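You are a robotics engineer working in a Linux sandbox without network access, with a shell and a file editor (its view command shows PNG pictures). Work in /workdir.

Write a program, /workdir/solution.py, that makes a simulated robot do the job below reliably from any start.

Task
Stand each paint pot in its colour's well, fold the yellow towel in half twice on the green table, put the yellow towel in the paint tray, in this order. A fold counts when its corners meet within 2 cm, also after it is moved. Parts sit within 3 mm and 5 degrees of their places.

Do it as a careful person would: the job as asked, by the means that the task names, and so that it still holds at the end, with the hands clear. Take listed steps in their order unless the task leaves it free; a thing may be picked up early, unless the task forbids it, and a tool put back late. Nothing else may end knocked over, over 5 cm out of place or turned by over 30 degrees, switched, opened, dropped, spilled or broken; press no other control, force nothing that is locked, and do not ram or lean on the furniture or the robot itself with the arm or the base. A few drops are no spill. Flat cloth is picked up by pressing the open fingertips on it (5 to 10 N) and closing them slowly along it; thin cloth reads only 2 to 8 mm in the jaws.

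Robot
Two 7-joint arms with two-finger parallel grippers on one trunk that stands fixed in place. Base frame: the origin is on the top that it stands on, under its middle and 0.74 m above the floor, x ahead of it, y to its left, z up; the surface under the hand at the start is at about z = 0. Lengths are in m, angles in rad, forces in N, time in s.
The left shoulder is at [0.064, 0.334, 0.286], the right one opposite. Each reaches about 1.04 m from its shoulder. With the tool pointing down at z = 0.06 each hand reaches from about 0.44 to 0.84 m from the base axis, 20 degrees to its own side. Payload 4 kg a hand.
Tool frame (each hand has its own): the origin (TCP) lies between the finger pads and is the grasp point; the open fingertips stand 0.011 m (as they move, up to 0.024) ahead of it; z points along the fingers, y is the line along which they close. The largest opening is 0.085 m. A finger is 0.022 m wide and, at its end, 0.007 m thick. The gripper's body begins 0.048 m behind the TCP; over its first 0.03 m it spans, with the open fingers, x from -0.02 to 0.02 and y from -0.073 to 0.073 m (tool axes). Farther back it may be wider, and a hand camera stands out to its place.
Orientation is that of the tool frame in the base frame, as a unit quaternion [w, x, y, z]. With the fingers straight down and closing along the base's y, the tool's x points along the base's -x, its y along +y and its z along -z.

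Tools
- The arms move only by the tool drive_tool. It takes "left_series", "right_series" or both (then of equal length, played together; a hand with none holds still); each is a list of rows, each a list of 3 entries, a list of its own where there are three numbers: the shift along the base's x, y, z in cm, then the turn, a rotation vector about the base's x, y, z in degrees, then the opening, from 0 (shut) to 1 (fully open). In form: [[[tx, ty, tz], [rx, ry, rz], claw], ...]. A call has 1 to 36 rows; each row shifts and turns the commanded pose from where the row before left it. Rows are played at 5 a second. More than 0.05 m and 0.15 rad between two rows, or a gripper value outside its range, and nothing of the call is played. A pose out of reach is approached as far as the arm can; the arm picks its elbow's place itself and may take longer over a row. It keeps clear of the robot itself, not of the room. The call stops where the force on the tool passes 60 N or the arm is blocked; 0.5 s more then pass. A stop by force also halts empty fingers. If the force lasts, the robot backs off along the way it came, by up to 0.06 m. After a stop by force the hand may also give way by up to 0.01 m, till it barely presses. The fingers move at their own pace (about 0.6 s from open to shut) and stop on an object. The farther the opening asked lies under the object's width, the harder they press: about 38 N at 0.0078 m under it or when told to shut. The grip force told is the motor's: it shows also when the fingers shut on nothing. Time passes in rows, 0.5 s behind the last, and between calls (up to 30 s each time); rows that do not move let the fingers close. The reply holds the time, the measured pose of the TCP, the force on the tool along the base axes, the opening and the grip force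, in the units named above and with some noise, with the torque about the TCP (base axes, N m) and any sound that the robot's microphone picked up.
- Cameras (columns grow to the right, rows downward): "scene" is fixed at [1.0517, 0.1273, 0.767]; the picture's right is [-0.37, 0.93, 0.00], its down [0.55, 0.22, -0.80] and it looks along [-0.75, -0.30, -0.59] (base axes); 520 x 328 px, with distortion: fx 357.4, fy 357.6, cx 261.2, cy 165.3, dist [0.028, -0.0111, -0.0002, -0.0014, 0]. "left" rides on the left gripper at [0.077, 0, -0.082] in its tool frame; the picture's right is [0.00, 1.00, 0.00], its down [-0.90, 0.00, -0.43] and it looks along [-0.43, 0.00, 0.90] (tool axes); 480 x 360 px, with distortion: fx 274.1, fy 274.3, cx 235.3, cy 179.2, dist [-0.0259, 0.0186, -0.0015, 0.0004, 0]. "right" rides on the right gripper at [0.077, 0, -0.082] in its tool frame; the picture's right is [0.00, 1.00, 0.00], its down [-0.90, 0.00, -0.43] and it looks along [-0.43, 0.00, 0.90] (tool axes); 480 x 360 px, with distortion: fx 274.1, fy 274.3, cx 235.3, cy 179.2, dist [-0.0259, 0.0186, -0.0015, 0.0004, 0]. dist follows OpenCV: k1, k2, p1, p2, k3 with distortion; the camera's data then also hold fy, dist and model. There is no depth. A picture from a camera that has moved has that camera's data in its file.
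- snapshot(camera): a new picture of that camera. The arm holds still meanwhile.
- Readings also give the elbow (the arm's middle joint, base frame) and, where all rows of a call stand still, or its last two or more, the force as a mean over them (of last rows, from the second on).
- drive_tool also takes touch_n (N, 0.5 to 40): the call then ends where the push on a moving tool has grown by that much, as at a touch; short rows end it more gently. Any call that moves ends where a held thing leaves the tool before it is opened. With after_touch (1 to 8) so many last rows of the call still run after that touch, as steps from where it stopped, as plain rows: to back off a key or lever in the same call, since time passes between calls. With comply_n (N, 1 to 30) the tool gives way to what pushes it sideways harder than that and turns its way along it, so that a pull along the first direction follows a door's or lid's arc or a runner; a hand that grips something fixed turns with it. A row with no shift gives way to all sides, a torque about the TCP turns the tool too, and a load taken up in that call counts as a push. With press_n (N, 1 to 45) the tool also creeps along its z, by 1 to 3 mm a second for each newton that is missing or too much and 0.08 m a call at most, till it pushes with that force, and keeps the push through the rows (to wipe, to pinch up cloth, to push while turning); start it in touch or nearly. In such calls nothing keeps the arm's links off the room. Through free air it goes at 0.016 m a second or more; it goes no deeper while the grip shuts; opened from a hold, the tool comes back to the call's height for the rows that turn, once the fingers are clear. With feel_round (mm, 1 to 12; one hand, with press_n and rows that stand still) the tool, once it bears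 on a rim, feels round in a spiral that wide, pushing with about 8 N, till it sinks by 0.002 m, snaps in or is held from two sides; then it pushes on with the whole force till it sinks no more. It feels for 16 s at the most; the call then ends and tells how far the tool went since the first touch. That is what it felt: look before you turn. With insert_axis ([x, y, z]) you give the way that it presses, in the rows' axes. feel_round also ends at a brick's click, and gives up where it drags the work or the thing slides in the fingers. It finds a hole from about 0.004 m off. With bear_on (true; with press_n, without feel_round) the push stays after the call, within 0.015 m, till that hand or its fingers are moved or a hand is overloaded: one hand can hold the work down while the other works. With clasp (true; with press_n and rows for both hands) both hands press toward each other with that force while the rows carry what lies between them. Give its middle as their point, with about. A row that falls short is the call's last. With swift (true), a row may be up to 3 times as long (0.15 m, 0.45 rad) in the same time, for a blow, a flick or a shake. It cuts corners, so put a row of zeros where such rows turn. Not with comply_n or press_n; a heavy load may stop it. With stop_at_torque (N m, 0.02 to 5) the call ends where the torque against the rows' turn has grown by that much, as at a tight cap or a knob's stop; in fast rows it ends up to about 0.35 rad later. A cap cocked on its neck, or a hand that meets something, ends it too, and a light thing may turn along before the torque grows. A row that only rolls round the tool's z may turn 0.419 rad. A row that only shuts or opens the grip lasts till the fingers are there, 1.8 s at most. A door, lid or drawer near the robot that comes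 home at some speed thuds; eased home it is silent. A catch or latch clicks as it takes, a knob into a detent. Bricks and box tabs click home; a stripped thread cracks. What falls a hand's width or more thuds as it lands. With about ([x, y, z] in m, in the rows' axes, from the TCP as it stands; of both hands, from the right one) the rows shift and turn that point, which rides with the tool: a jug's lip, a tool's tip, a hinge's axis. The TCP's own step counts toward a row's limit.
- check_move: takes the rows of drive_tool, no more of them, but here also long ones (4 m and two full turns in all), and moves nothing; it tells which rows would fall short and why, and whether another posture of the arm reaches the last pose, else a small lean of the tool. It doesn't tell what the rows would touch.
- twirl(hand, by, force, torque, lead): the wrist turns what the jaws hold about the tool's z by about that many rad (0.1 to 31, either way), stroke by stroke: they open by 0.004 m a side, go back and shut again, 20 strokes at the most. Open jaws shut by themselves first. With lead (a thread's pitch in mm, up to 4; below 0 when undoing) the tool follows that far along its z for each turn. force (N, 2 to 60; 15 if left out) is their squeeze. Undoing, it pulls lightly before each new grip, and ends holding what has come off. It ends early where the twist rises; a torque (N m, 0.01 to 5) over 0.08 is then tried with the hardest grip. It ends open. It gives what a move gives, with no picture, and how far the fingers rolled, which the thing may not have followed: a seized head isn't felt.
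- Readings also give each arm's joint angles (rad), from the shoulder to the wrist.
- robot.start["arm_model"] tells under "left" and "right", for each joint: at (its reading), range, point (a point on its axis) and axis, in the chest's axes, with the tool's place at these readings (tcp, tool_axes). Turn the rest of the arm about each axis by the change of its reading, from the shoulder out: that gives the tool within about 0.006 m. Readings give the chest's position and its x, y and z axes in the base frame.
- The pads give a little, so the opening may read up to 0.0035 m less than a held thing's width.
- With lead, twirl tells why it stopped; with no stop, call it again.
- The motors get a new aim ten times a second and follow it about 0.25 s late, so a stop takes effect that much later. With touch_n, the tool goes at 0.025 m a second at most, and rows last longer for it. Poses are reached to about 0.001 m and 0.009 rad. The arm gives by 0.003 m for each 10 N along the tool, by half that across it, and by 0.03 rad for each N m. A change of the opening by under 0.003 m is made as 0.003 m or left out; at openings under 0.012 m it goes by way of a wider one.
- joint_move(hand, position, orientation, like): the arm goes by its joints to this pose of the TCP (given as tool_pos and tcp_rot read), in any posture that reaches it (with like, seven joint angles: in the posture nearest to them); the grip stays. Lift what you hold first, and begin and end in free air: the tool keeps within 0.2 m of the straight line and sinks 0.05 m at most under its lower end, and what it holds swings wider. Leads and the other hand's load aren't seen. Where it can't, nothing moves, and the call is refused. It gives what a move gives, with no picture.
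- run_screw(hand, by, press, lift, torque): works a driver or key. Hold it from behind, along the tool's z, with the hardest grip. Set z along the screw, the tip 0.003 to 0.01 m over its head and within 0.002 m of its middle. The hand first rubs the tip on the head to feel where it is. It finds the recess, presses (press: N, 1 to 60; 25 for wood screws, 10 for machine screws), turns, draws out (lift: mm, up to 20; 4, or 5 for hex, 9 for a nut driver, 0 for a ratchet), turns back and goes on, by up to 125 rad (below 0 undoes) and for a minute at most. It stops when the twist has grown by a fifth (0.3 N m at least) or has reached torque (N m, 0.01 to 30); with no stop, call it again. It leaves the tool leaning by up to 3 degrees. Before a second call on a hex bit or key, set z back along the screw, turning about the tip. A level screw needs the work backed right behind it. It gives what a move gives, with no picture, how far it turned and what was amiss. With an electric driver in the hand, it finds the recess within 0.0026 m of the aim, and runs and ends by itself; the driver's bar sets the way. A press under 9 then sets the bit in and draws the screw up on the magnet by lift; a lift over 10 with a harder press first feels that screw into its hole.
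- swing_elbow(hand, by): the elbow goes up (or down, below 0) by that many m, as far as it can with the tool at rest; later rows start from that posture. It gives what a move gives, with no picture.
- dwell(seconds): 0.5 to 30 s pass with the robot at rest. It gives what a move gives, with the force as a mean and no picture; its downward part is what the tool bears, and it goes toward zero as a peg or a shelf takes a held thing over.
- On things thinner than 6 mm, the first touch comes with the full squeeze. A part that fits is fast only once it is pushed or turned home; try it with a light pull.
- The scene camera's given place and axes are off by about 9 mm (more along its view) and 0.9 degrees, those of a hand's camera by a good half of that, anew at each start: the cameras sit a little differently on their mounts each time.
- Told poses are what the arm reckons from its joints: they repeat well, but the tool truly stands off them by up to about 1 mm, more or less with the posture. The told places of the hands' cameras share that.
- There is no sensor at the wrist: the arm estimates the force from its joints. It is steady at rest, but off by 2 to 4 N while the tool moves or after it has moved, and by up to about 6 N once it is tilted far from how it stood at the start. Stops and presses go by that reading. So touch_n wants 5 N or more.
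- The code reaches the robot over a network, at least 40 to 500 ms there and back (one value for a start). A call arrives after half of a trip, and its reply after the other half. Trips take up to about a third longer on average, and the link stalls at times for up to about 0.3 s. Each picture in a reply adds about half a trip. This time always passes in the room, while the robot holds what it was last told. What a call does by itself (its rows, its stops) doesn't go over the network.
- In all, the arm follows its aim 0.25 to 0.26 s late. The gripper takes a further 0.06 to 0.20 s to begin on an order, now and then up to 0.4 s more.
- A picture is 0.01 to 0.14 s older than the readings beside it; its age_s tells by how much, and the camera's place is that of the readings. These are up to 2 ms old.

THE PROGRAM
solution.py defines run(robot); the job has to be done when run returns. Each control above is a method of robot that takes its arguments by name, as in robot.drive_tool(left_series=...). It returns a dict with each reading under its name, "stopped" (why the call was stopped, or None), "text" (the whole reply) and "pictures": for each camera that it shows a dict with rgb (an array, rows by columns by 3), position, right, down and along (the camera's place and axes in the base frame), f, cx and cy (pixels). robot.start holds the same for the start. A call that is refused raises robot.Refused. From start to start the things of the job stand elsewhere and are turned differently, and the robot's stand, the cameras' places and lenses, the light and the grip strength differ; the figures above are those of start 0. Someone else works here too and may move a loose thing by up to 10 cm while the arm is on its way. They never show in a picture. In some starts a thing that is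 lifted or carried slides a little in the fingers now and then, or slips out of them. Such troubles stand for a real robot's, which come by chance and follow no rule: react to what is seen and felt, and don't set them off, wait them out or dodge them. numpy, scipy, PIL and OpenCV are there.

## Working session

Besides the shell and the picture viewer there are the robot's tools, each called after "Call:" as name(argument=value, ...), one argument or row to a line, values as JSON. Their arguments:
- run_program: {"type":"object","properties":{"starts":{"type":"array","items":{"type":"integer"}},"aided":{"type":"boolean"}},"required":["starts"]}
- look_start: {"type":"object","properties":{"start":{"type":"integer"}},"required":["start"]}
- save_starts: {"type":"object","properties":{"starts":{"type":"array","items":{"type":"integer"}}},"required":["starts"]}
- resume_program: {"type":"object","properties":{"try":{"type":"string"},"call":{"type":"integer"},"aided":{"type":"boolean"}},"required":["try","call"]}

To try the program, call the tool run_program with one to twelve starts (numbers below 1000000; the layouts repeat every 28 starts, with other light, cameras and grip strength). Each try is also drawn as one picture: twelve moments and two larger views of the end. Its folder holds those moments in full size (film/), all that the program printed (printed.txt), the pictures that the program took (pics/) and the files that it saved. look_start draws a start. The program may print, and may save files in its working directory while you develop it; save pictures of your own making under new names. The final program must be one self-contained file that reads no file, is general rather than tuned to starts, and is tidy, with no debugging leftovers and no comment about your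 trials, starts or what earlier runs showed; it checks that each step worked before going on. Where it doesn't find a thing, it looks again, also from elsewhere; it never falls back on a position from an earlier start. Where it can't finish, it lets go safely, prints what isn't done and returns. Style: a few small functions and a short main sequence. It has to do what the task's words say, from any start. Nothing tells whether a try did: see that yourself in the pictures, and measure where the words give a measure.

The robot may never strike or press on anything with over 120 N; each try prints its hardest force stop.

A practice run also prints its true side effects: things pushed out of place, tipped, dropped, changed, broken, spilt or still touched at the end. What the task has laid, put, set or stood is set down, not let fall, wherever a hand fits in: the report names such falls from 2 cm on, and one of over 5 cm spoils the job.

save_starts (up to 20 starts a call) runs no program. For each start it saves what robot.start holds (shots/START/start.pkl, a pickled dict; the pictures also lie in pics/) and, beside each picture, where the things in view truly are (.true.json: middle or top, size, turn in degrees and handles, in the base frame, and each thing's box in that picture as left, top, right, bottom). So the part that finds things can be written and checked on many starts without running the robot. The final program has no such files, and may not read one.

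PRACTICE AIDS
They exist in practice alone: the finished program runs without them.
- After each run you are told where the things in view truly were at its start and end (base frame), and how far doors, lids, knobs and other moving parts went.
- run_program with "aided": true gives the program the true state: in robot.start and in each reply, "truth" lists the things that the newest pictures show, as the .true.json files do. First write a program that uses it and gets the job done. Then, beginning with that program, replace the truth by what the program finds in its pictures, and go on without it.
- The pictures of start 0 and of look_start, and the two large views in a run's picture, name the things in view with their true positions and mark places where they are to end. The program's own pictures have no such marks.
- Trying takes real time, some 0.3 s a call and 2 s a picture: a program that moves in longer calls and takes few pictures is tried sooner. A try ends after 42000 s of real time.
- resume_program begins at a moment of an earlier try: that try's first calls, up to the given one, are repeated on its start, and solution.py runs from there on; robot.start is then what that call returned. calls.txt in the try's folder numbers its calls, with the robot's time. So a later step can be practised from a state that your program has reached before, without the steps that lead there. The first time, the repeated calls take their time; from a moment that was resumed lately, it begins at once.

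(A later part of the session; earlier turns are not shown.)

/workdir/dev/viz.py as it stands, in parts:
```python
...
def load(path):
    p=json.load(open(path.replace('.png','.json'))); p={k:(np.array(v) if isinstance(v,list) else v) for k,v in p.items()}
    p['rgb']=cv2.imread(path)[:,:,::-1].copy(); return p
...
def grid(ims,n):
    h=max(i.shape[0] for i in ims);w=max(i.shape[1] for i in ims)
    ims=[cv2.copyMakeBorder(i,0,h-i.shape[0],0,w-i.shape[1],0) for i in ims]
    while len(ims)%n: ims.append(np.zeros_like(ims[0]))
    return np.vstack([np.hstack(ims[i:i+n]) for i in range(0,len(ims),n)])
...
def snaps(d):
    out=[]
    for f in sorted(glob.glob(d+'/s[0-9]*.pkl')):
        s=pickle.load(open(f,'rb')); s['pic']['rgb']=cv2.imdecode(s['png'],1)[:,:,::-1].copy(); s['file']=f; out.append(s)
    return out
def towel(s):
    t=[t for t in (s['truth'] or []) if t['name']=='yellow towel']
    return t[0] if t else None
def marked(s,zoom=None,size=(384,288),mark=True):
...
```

View /workdir/viz/a.png

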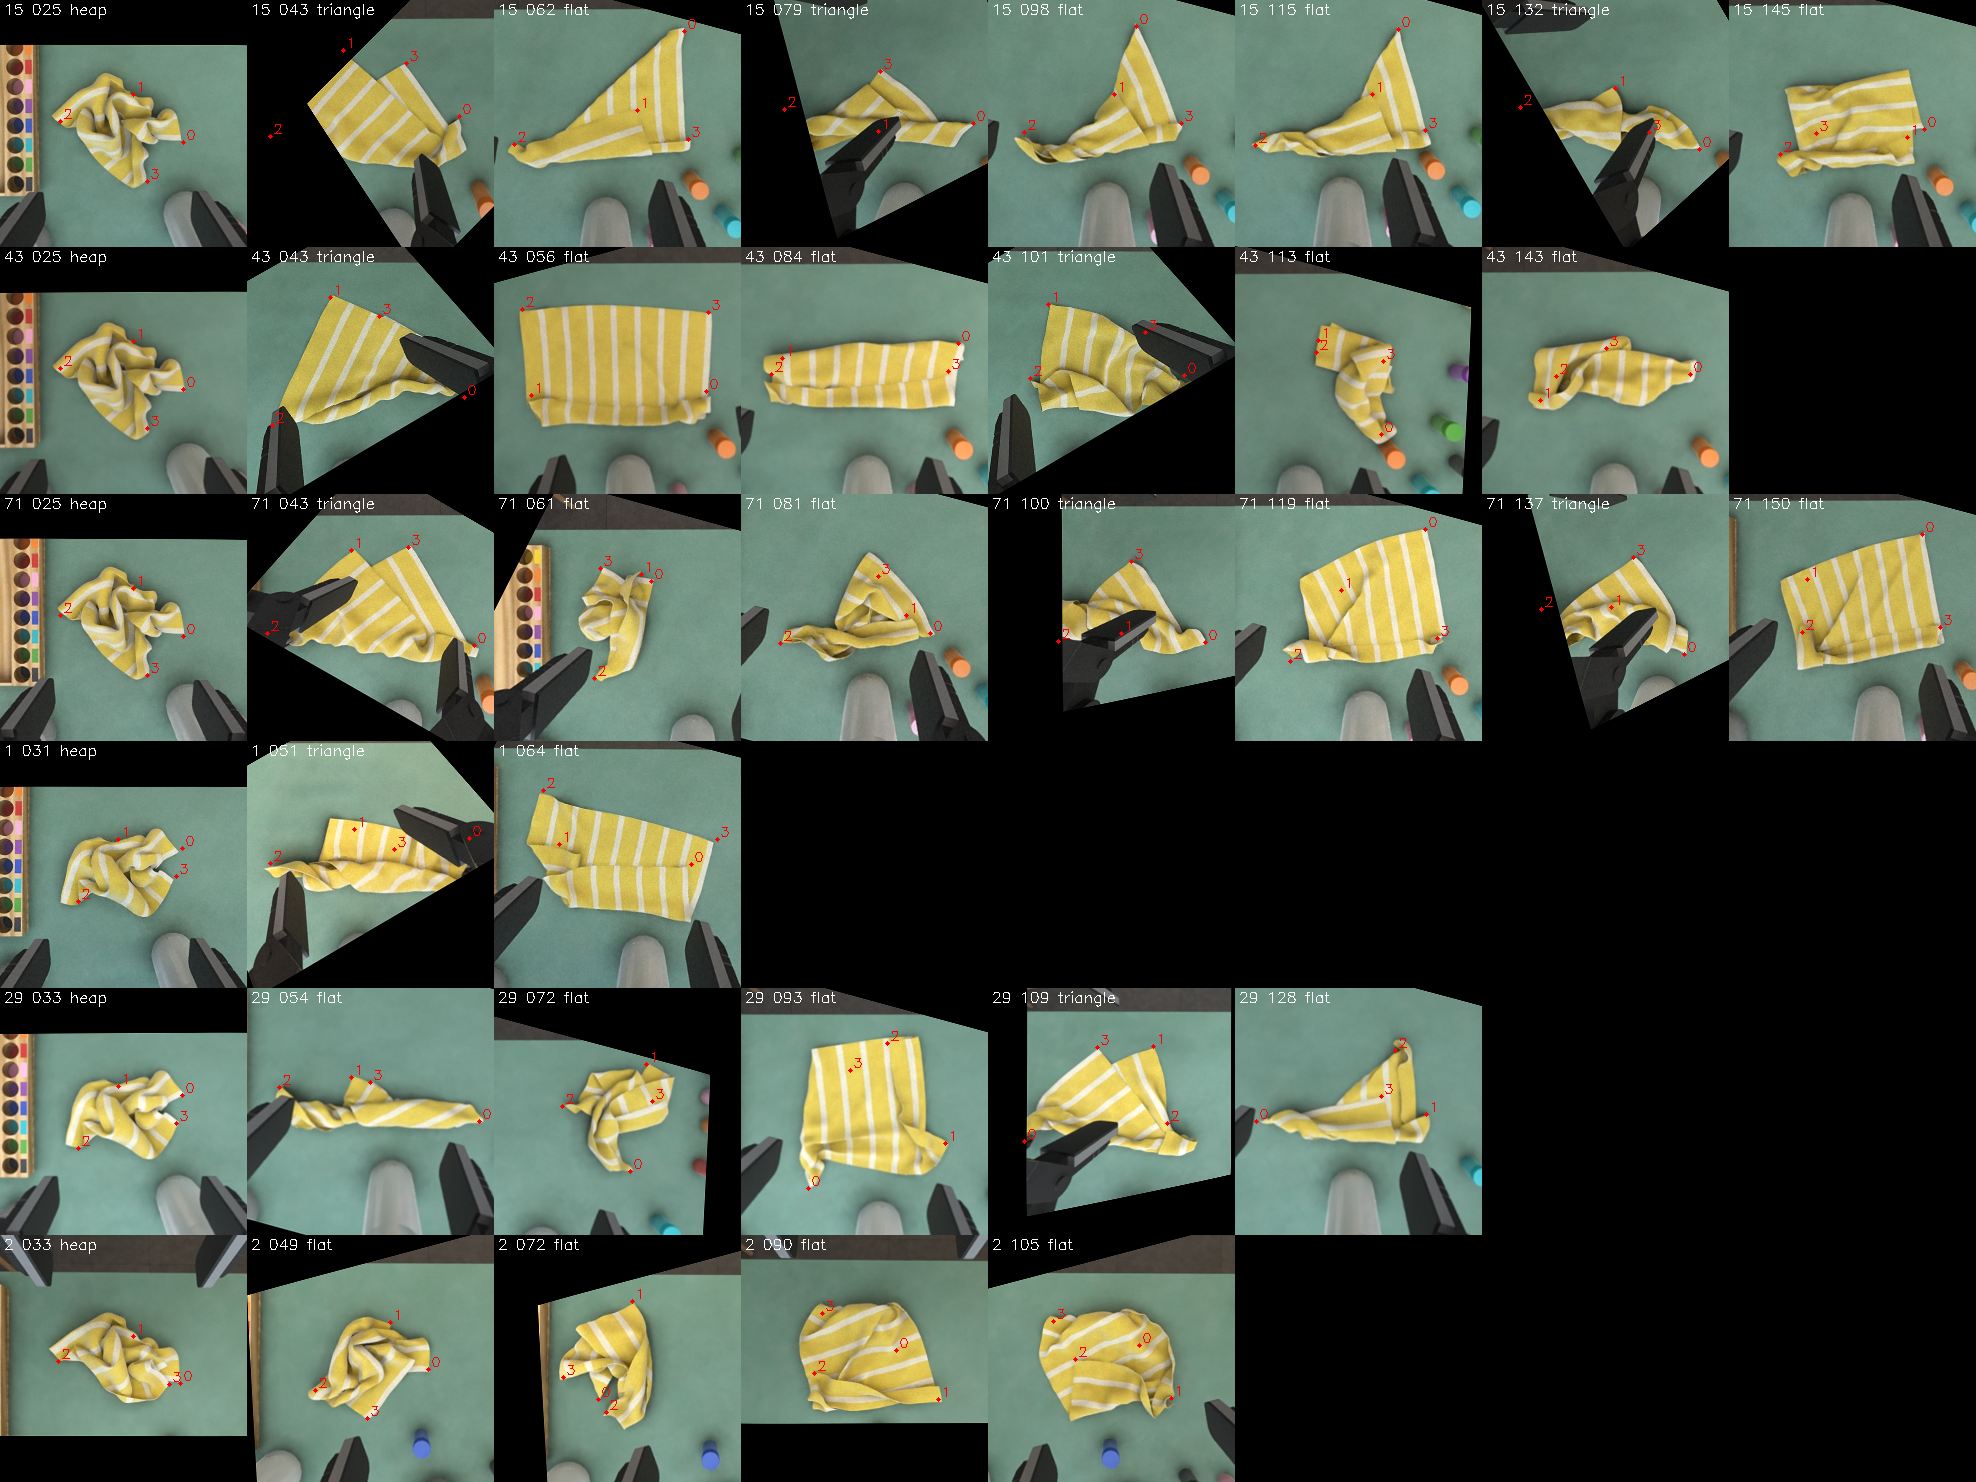

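View /workdir/viz/b.png

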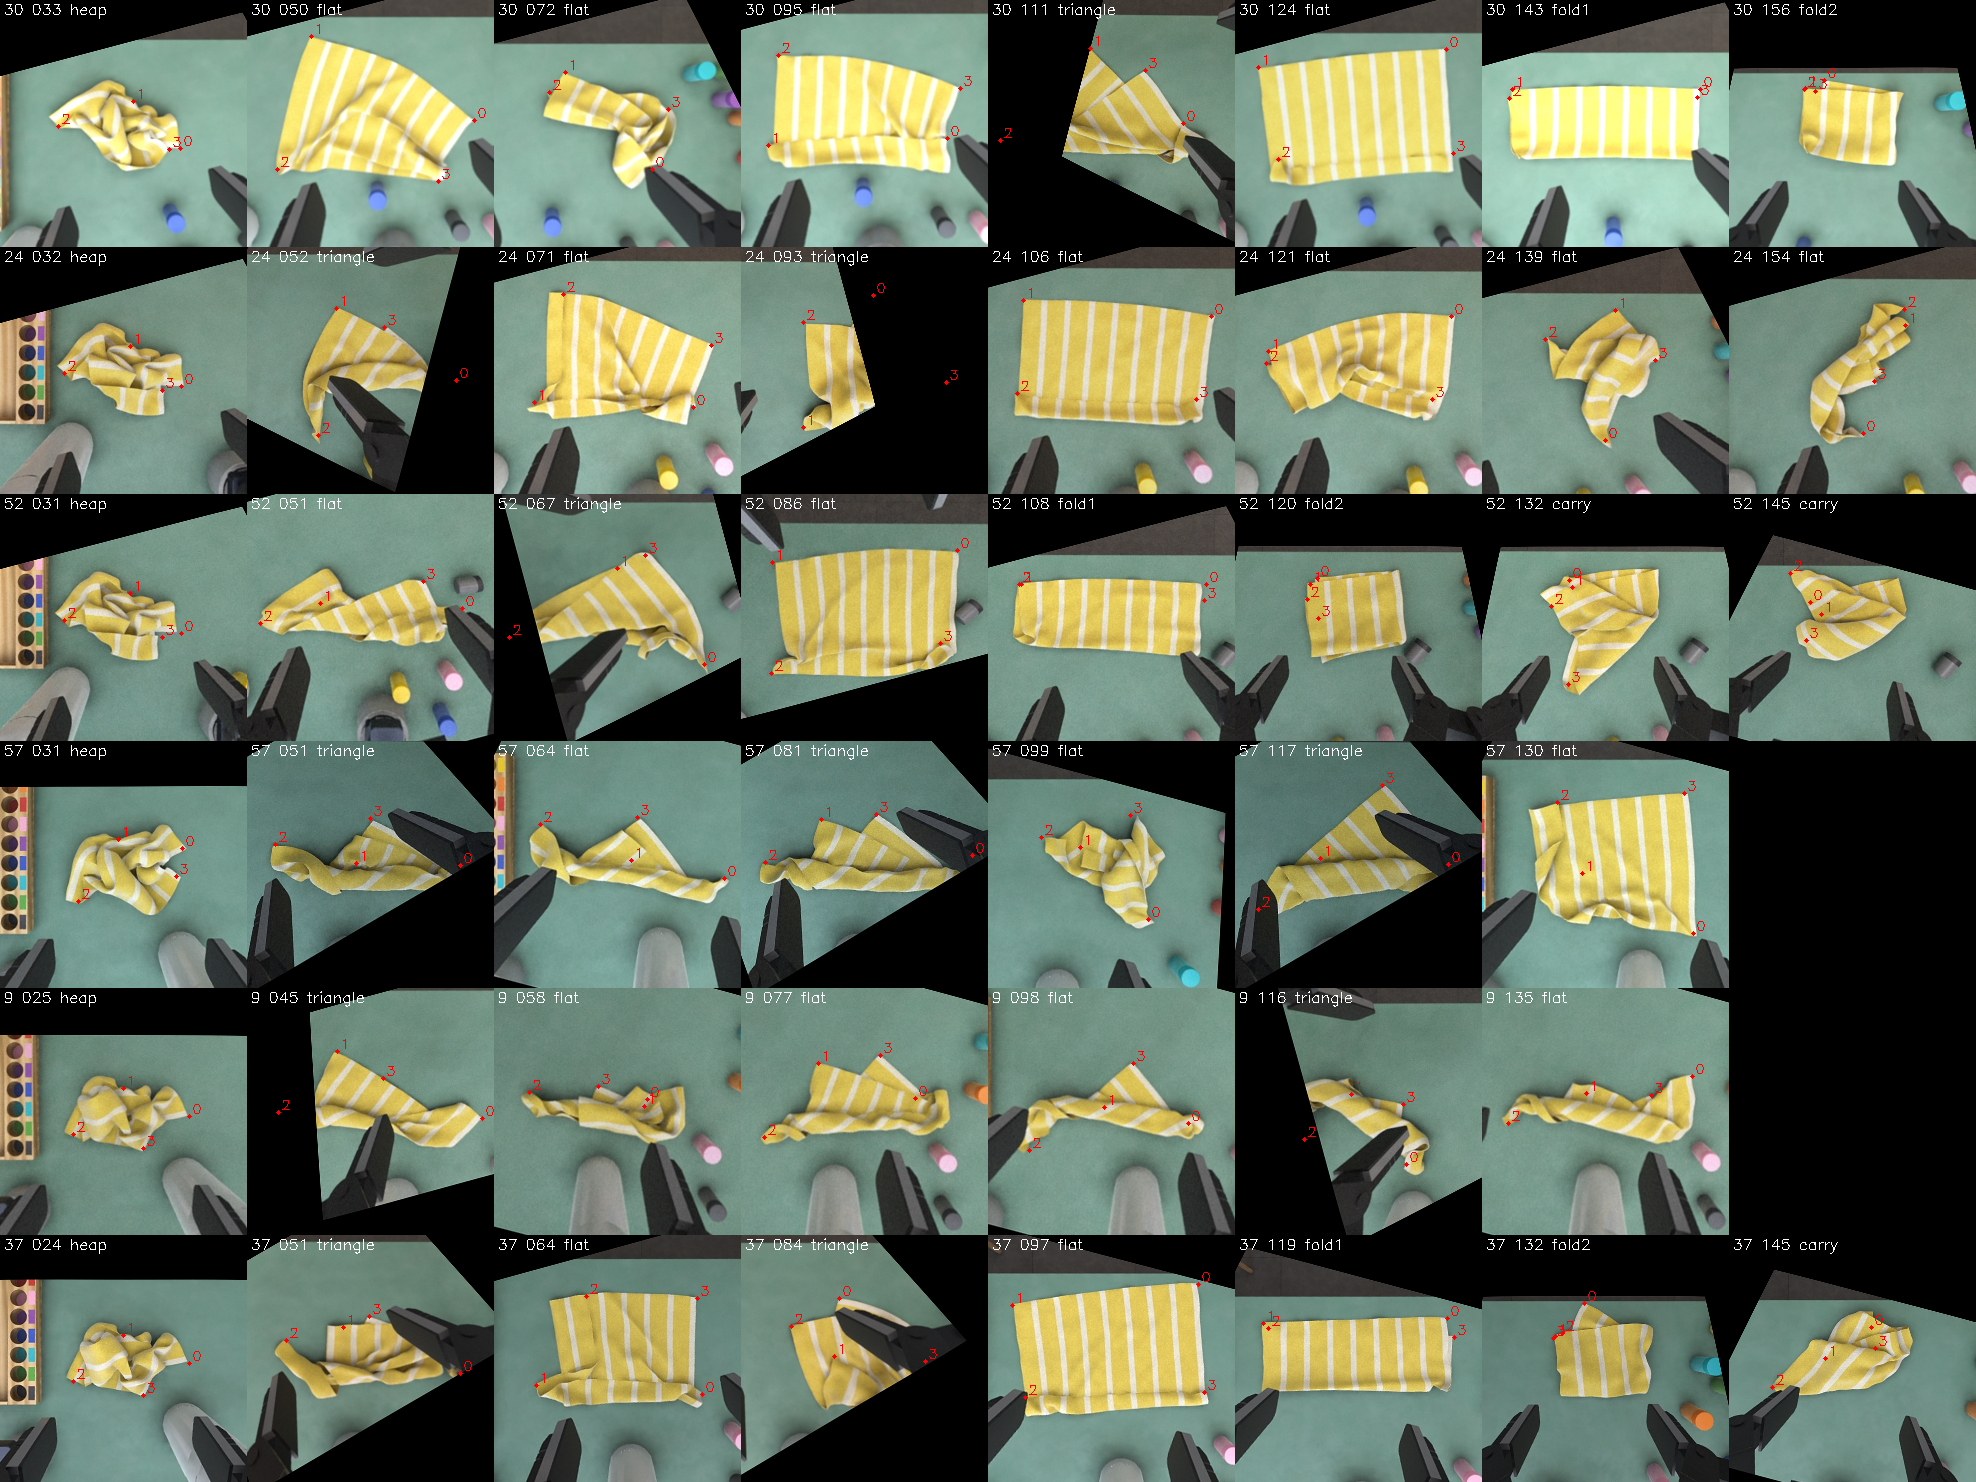

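```bash
cd /workdir
which gcc cc g++ clang tcc rustc; grep -h -E "^FOLD|^CARRY" runs/012_start{30,52,37}/log.txt | cut -c1-230
for n in 2 30 24 57 71 29 43 52; do grep -B0 -E "held thing" runs/012_start$n/log.txt | grep "^\[" | cut -c1-175; done
python3 - <<'E'
import sys; sys.path.insert(0,'dev')
from viz import *
ims=[]
for n,a in ((30,124),(52,86),(37,97)):
    S=[s for s in snaps(f'runs/012_start{n}') if int(re.search(r's(\d+)_',s['file']).group(1))>a][:12]
    ims+=[marked(s,0.55 if s['camera']=='scene' else None,(320,240)) for s in S]
    while len(ims)%6: ims.append(np.zeros_like(ims[0]))
cv2.imwrite('viz/a.png',grid(ims,6))
E
```

```text
FOLD1 0.02 0.65 air 0 err 0.0205 [[-0.017, 0.005, -0.004], [-0.019, 0.007, 0.003]] len 0.394 top 0.025
FOLD2 0.55 press 0.0025 spread 0.0475 [[0.016, -0.026, -0.002], [-0.002, 0.015, 0.001], [-0.004, 0.017, 0.001], [-0.008, -0.007, -0.002]] top 0.036 [0.2055 0.1617]
FOLD1 0.02 0.5 press 2 err 0.0341 [[-0.034, 0.003, 0.001], [0.001, 0.005, -0.008]] len 0.387 top 0.022
FOLD2 0.55 air 0.0028 spread 0.084 [[0.035, -0.008, -0.002], [0.023, 0.006, 0.007], [-0.008, 0.014, -0.002], [-0.049, -0.01, -0.002]] top 0.041 [0.2044 0.1758]
CARRY 0 scoop air 0.008 spread 0.084 -> 0.2196 [[0.072, -0.008, -0.005], [0.057, -0.015, -0.003], [0.018, 0.03, -0.005], [-0.147, -0.006, 0.012]] top 0.042
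CARRY 1 lengthwise press 0.0032 spread 0.2196 -> 0.145 [[0.01, -0.006, -0.0], [-0.014, -0.03, 0.002], [0.072, 0.035, -0.0], [-0.069, 0.001, -0.0]] top 0.056
FOLD1 0.035 0.65 press 2 err 0.0418 [[-0.039, -0.015, 0.0], [-0.01, -0.012, -0.001]] len 0.387 top 0.028
FOLD2 0.75 press 0.0086 spread 0.0978 [[0.051, -0.043, -0.002], [-0.018, 0.018, 0.001], [-0.011, 0.003, 0.002], [-0.023, 0.021, -0.002]] top 0.033 [0.2038 0.1877]
CARRY 0 lengthwise press 0.0036 spread 0.0978 -> 0.2427 [[0.059, -0.074, -0.002], [-0.007, 0.022, 0.007], [-0.066, 0.134, -0.002], [0.014, -0.083, -0.002]] top 0.041
CARRY 1 open air 0.0025 spread 0.2427 -> 0.2023 [[-0.022, -0.064, -0.0], [0.043, 0.065, 0.001], [0.032, -0.093, -0.0], [-0.052, 0.091, -0.0]] top 0.043
CARRY 2 top press 0.0022 spread 0.2023 -> 0.2042 [[0.061, -0.034, 0.009], [-0.012, 0.011, -0.014], [-0.126, 0.015, -0.012], [0.076, 0.007, 0.017]] top 0.057
[43] t=100.3 r=536 L 8  [0.3504, 0.2131, 0.1256] F [0.2, -0.7, 0.5] gap 0.0029 q [0.3, 0.4, -0.2, 2.1, 0.2, 0.8, -2.4] stopped in row 3 (right hand): the held thing left the t
[43] t=100.3 r=536 R 8  [0.3142, 0.0157, 0.1223] F [-0.8, 0.3, -0.6] gap 0.0 q [0.8, 0.5, -0.2, 1.8, 0.2, 0.8, -2.5] stopped in row 3 (right hand): the held thing left the too
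[66] t=166.7 r=1230 L 14 {'touch_n': 8} [0.3712, 0.2556, 0.304] F [1.9, -0.6, -1.0] gap 0.0024 q [0.1, 0.0, -0.2, 1.8, 0.0, 1.3, -0.7] stopped in row 5 (right hand): the held 
[66] t=166.7 r=1230 R 14 {'touch_n': 8} [0.3703, -0.1761, 0.3038] F [-1.2, -0.2, 0.3] gap 0.0 q [0.7, 0.1, 0.3, 1.8, -0.0, 1.3, -1.7] stopped in row 5 (right hand): the held t
[99] t=252.6 r=1870 L 8  [0.3703, 0.1555, 0.1253] F [1.2, -0.7, -0.8] gap 0.0 q [0.6, 0.4, 0.2, 2.1, -0.1, 0.7, -1.2] stopped in row 3 (left hand): the held thing left the too
[99] t=252.6 r=1870 R 8  [0.27, -0.0696, 0.1235] F [-0.7, -1.2, 0.3] gap 0.0019 q [1.0, 0.4, 0.1, 2.0, -0.0, 0.8, 0.3] stopped in row 3 (left hand): the held thing left the to
[66] t=164.9 r=1083 L 28 {'touch_n': 8} [0.3708, 0.2313, 0.3027] F [-0.6, -1.2, 0.1] gap 0.0 q [0.6, 0.1, 0.3, 1.8, -0.0, 1.3, -1.2] stopped in row 11 (left hand): the held th
[66] t=164.9 r=1083 R 28 {'touch_n': 8} [0.3704, -0.1512, 0.3019] F [-0.2, 2.1, -1.1] gap 0.002 q [0.5, 0.1, -0.1, 1.7, 0.0, 1.3, -1.2] stopped in row 11 (left hand): the held
[161] t=395.3 r=4020 L 11  [0.4027, 0.006, 0.1595] F [-1.8, -0.1, -2.2] gap 0.0 q [1.0, 0.5, 0.3, 1.7, -0.2, 1.0, -0.5] stopped in row 4 (left hand): the held thing left the t
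[115] t=288.4 r=3107 L 6  [0.3262, 0.1912, 0.1207] F [0.1, -0.5, -1.5] gap 0.0027 q [1.3, 0.5, 1.0, 2.2, -0.5, 0.7, -1.5] stopped in row 4 (right hand): the held thing left th
[115] t=288.4 r=3107 R 6  [0.3135, -0.124, 0.1178] F [0.0, -0.1, 0.2] gap 0.0 q [0.9, 0.4, 0.1, 2.1, 0.1, 0.8, 0.7] stopped in row 4 (right hand): the held thing left the tool
[148] t=387.1 r=4304 L 35  [0.3115, 0.0613, 0.1991] F [-0.5, -0.8, -0.7] gap 0.0032 q [1.6, 0.4, 1.1, 2.0, -0.4, 1.0, -0.7] stopped in row 23 (right hand): the held thing left
[148] t=387.1 r=4304 R 35  [0.3928, -0.081, 0.1949] F [1.6, -0.3, 1.6] gap 0.0 q [1.4, 0.6, 1.2, 1.8, -0.6, 1.2, -1.1] stopped in row 23 (right hand): the held thing left the 
[214] t=581.4 r=6205 L 36 {'touch_n': 8} [0.3708, 0.2609, 0.3048] F [-0.4, -0.1, -0.6] gap 0.0 q [1.2, 0.0, 1.0, 1.9, -0.0, 1.3, -1.7] stopped in row 34 (left hand): the held 
[214] t=581.4 r=6205 R 36 {'touch_n': 8} [0.3708, -0.1837, 0.3041] F [0.3, 0.4, 2.2] gap 0.0043 q [0.8, 0.1, 0.4, 1.8, -0.0, 1.3, 1.2] stopped in row 34 (left hand): the held 
[93] t=245.8 r=2106 L 36 {'touch_n': 8} [0.3718, -0.14, 0.3007] F [-0.5, -0.2, 0.3] gap 0.0 q [0.8, 0.7, -0.4, 1.0, 0.2, 1.6, 1.3] stopped in row 15 (left hand): the held thin
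[93] t=245.8 r=2106 R 36 {'touch_n': 8} [0.3705, -0.5001, 0.3033] F [-0.1, 0.8, 0.5] gap 0.0024 q [-0.6, 0.1, -0.1, 1.7, 0.0, 1.3, -0.2] stopped in row 15 (left hand): the hel
[55] t=123.4 r=934 L 36 {'touch_n': 8} [0.3711, -0.163, 0.304] F [0.3, 4.0, -0.5] gap 0.0022 q [1.2, 0.7, 0.5, 0.9, -0.3, 1.6, -1.5] stopped in row 7 (right hand): the held th
[55] t=123.4 r=934 R 36 {'touch_n': 8} [0.3701, -0.4777, 0.3012] F [0.2, 0.3, -0.9] gap 0.0004 q [-0.8, 0.1, -0.4, 1.8, 0.1, 1.3, -0.4] stopped in row 7 (right hand): the held
[66] t=163.3 r=1156 L 29 {'touch_n': 8} [0.3715, -0.0945, 0.3028] F [0.0, -0.1, -1.8] gap 0.0 q [1.0, 0.5, 0.0, 1.2, -0.0, 1.5, 2.6] stopped in row 23 (left hand): the held th
[66] t=163.3 r=1156 R 29 {'touch_n': 8} [0.3706, -0.5451, 0.3021] F [-0.4, 0.1, -0.7] gap 0.0024 q [-0.4, 0.2, 0.3, 1.7, -0.1, 1.3, -0.9] stopped in row 23 (left hand): the he
[107] t=241.3 r=1953 L 36 {'touch_n': 8} [0.3712, -0.1484, 0.3008] F [0.2, -1.2, 0.7] gap 0.0 q [0.9, 0.7, -0.3, 0.9, 0.2, 1.6, 0.9] stopped in row 13 (left hand): the held th
[107] t=241.3 r=1953 R 36 {'touch_n': 8} [0.3709, -0.4904, 0.304] F [-0.6, 0.3, 1.1] gap 0.0033 q [-1.3, 0.2, -0.9, 1.7, 0.2, 1.3, -0.4] stopped in row 13 (left hand): the hel
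[26] t=37.2 r=123 R 13  [0.3755, -0.1515, 0.1193] F [-1.1, 0.3, -0.3] gap 0.0236 q [0.9, 0.4, 0.5, 2.1, -0.3, 0.7, -0.2] stopped in row 6 (right hand): the held thing left the
[162] t=357.3 r=4059 L 18  [0.3969, 0.0927, 0.1432] F [1.0, 0.3, 0.0] gap 0.0 q [0.9, 0.5, 0.3, 1.9, -0.2, 0.8, -0.4] stopped in row 4 (left hand): the held thing left the toowhich: no gcc in (/usr/local/sbin:/usr/local/bin:/usr/sbin:/usr/bin:/sbin:/bin)
which: no cc in (/usr/local/sbin:/usr/local/bin:/usr/sbin:/usr/bin:/sbin:/bin)
which: no g++ in (/usr/local/sbin:/usr/local/bin:/usr/sbin:/usr/bin:/sbin:/bin)
which: no clang in (/usr/local/sbin:/usr/local/bin:/usr/sbin:/usr/bin:/sbin:/bin)
which: no tcc in (/usr/local/sbin:/usr/local/bin:/usr/sbin:/usr/bin:/sbin:/bin)
which: no rustc in (/usr/local/sbin:/usr/local/bin:/usr/sbin:/usr/bin:/sbin:/bin)
```

View /workdir/viz/a.png

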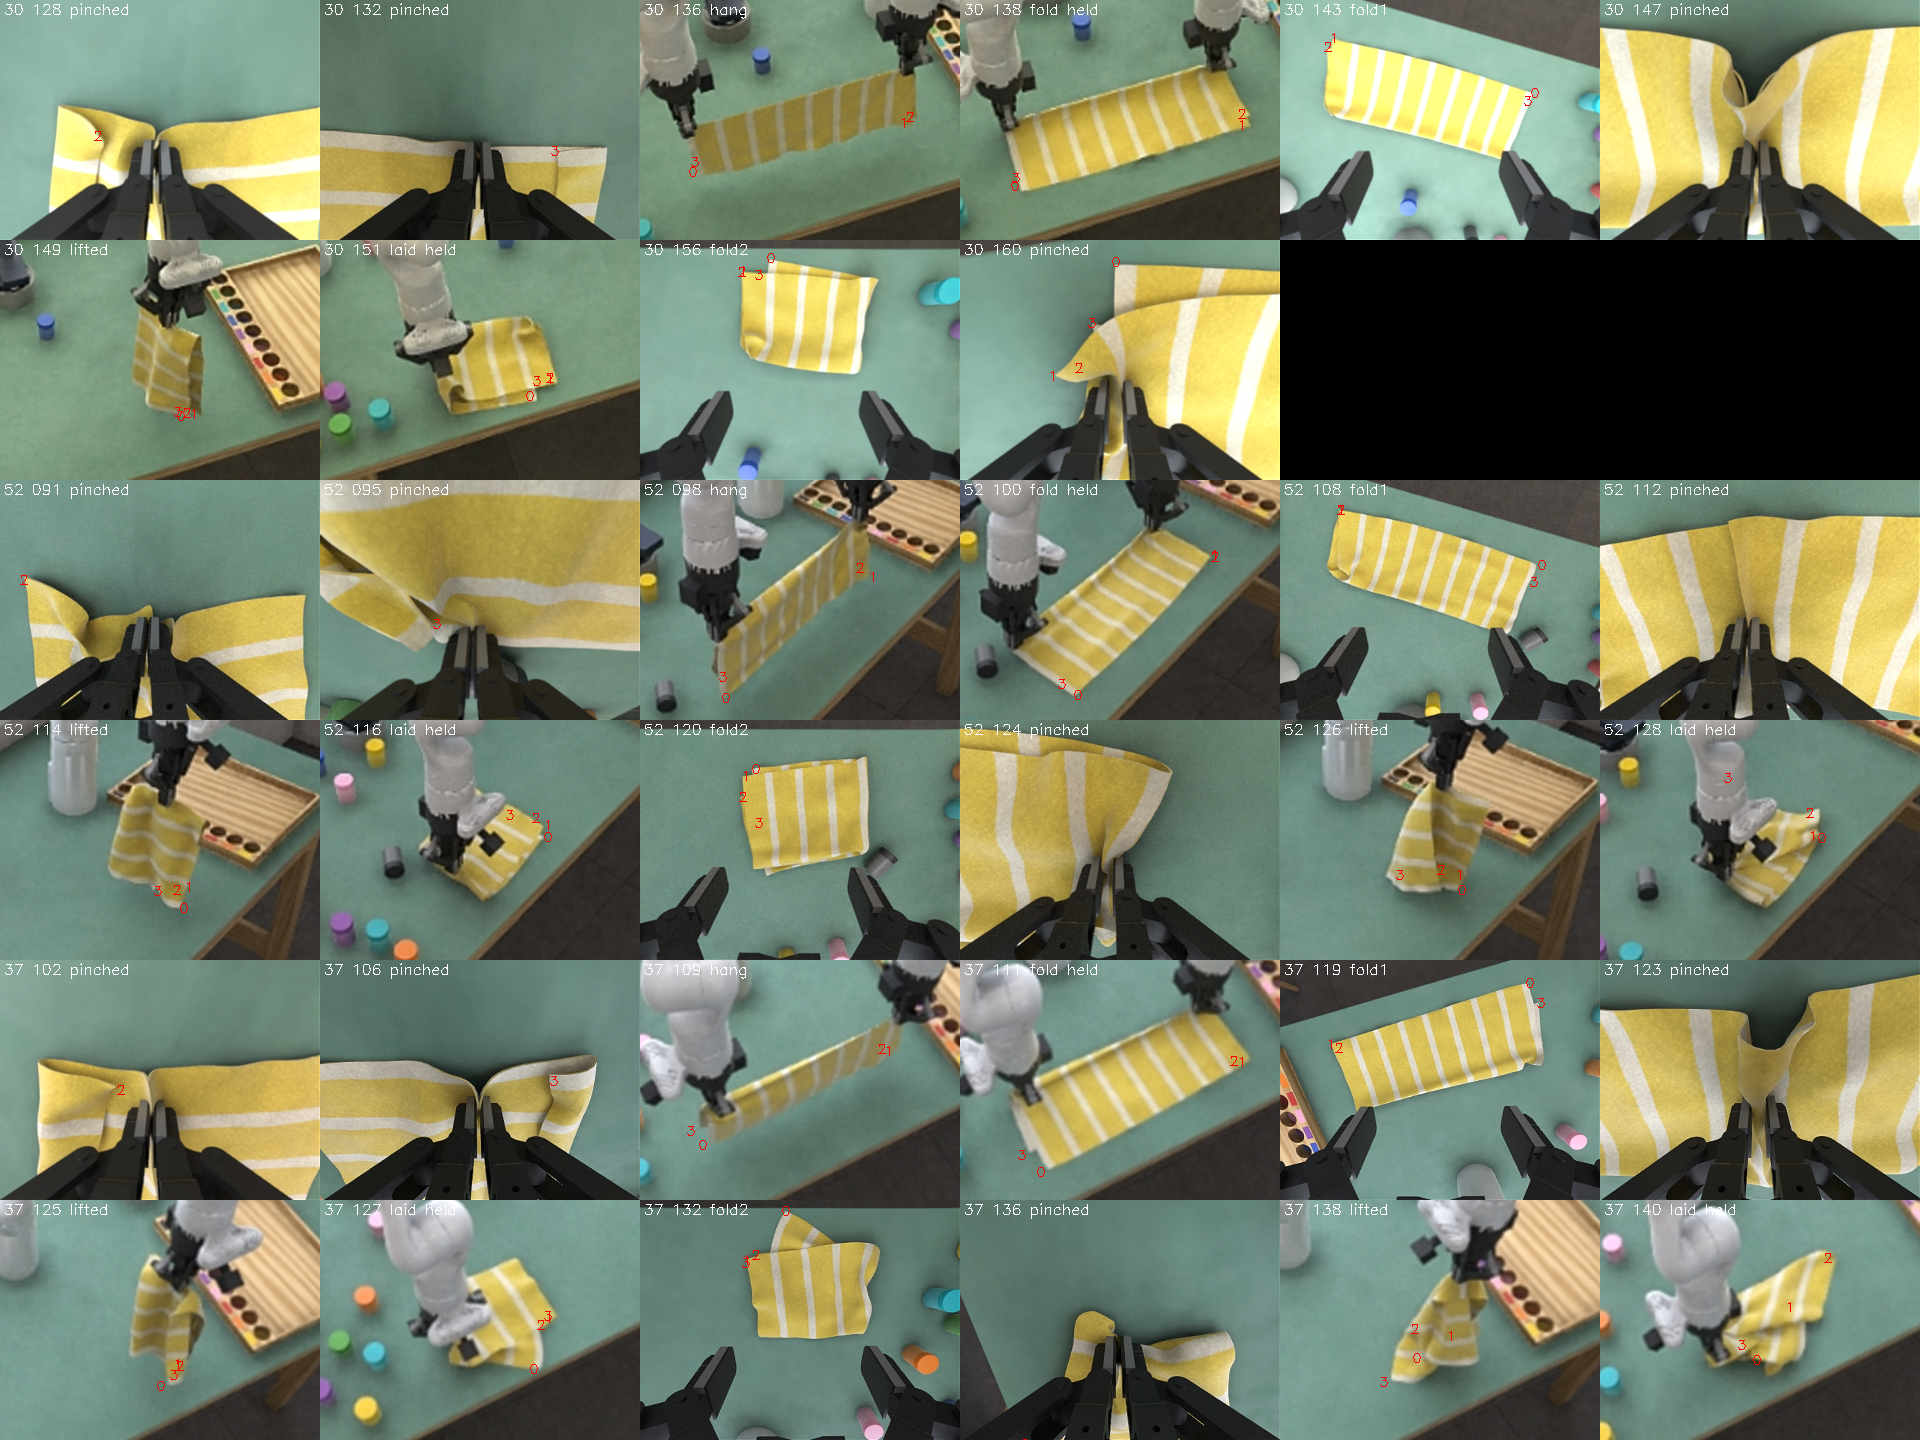

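```bash
cd /workdir; python3 - <<'E'
import sys; sys.path.insert(0,'dev')
from viz import *
D=[];seen=set()
for f in glob.glob('runs/*/s[0-9]*.pkl'):
    s=pickle.load(open(f,'rb')); t=towel(s)
    if t is None: continue
    for a in t['corners']:
        for k,b in enumerate(t['own_corners']):
            d=np.linalg.norm(np.array(a)-b); key=(f.split('/')[1],k,round(d,3))
            if 0.002<d<0.08 and key not in seen: D.append(d); seen.add(key)
h,e=np.histogram(np.array(D)*1000,np.arange(2,80,1))
print(' '.join(f'{int(a)}:{b}' for a,b in zip(e,h)))
ims=[]
for n,ks in ((30,(128,132,147,160)),(37,(102,106,123,136)),(52,(91,112,124))):
    for s in snaps(f'runs/012_start{n}'):
        if int(re.search(r's(\d+)_',s['file']).group(1)) in ks:
            im=marked(s,None,(800,600))[60:420,80:720]; ims.append(im)
cv2.imwrite('viz/a.png',grid(ims,3))
E
```

```text
2:2 3:1 4:2 5:3 6:2 7:1 8:3 9:1 10:4 11:2 12:6 13:10 14:12 15:72 16:49 17:32 18:26 19:15 20:10 21:6 22:7 23:7 24:11 25:16 26:10 27:17 28:15 29:54 30:23 31:24 32:29 33:11 34:13 35:20 36:24 37:17 38:9 39:7 40:12 41:10 42:7 43:12 44:12 45:14 46:26 47:21 48:24 49:14 50:15 51:11 52:12 53:23 54:17 55:21 56:15 57:17 58:14 59:15 60:19 61:19 62:30 63:21 64:28 65:62 66:13 67:12 68:10 69:14 70:20 71:18 72:18 73:12 74:21 75:11 76:11 77:15 78:15
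```

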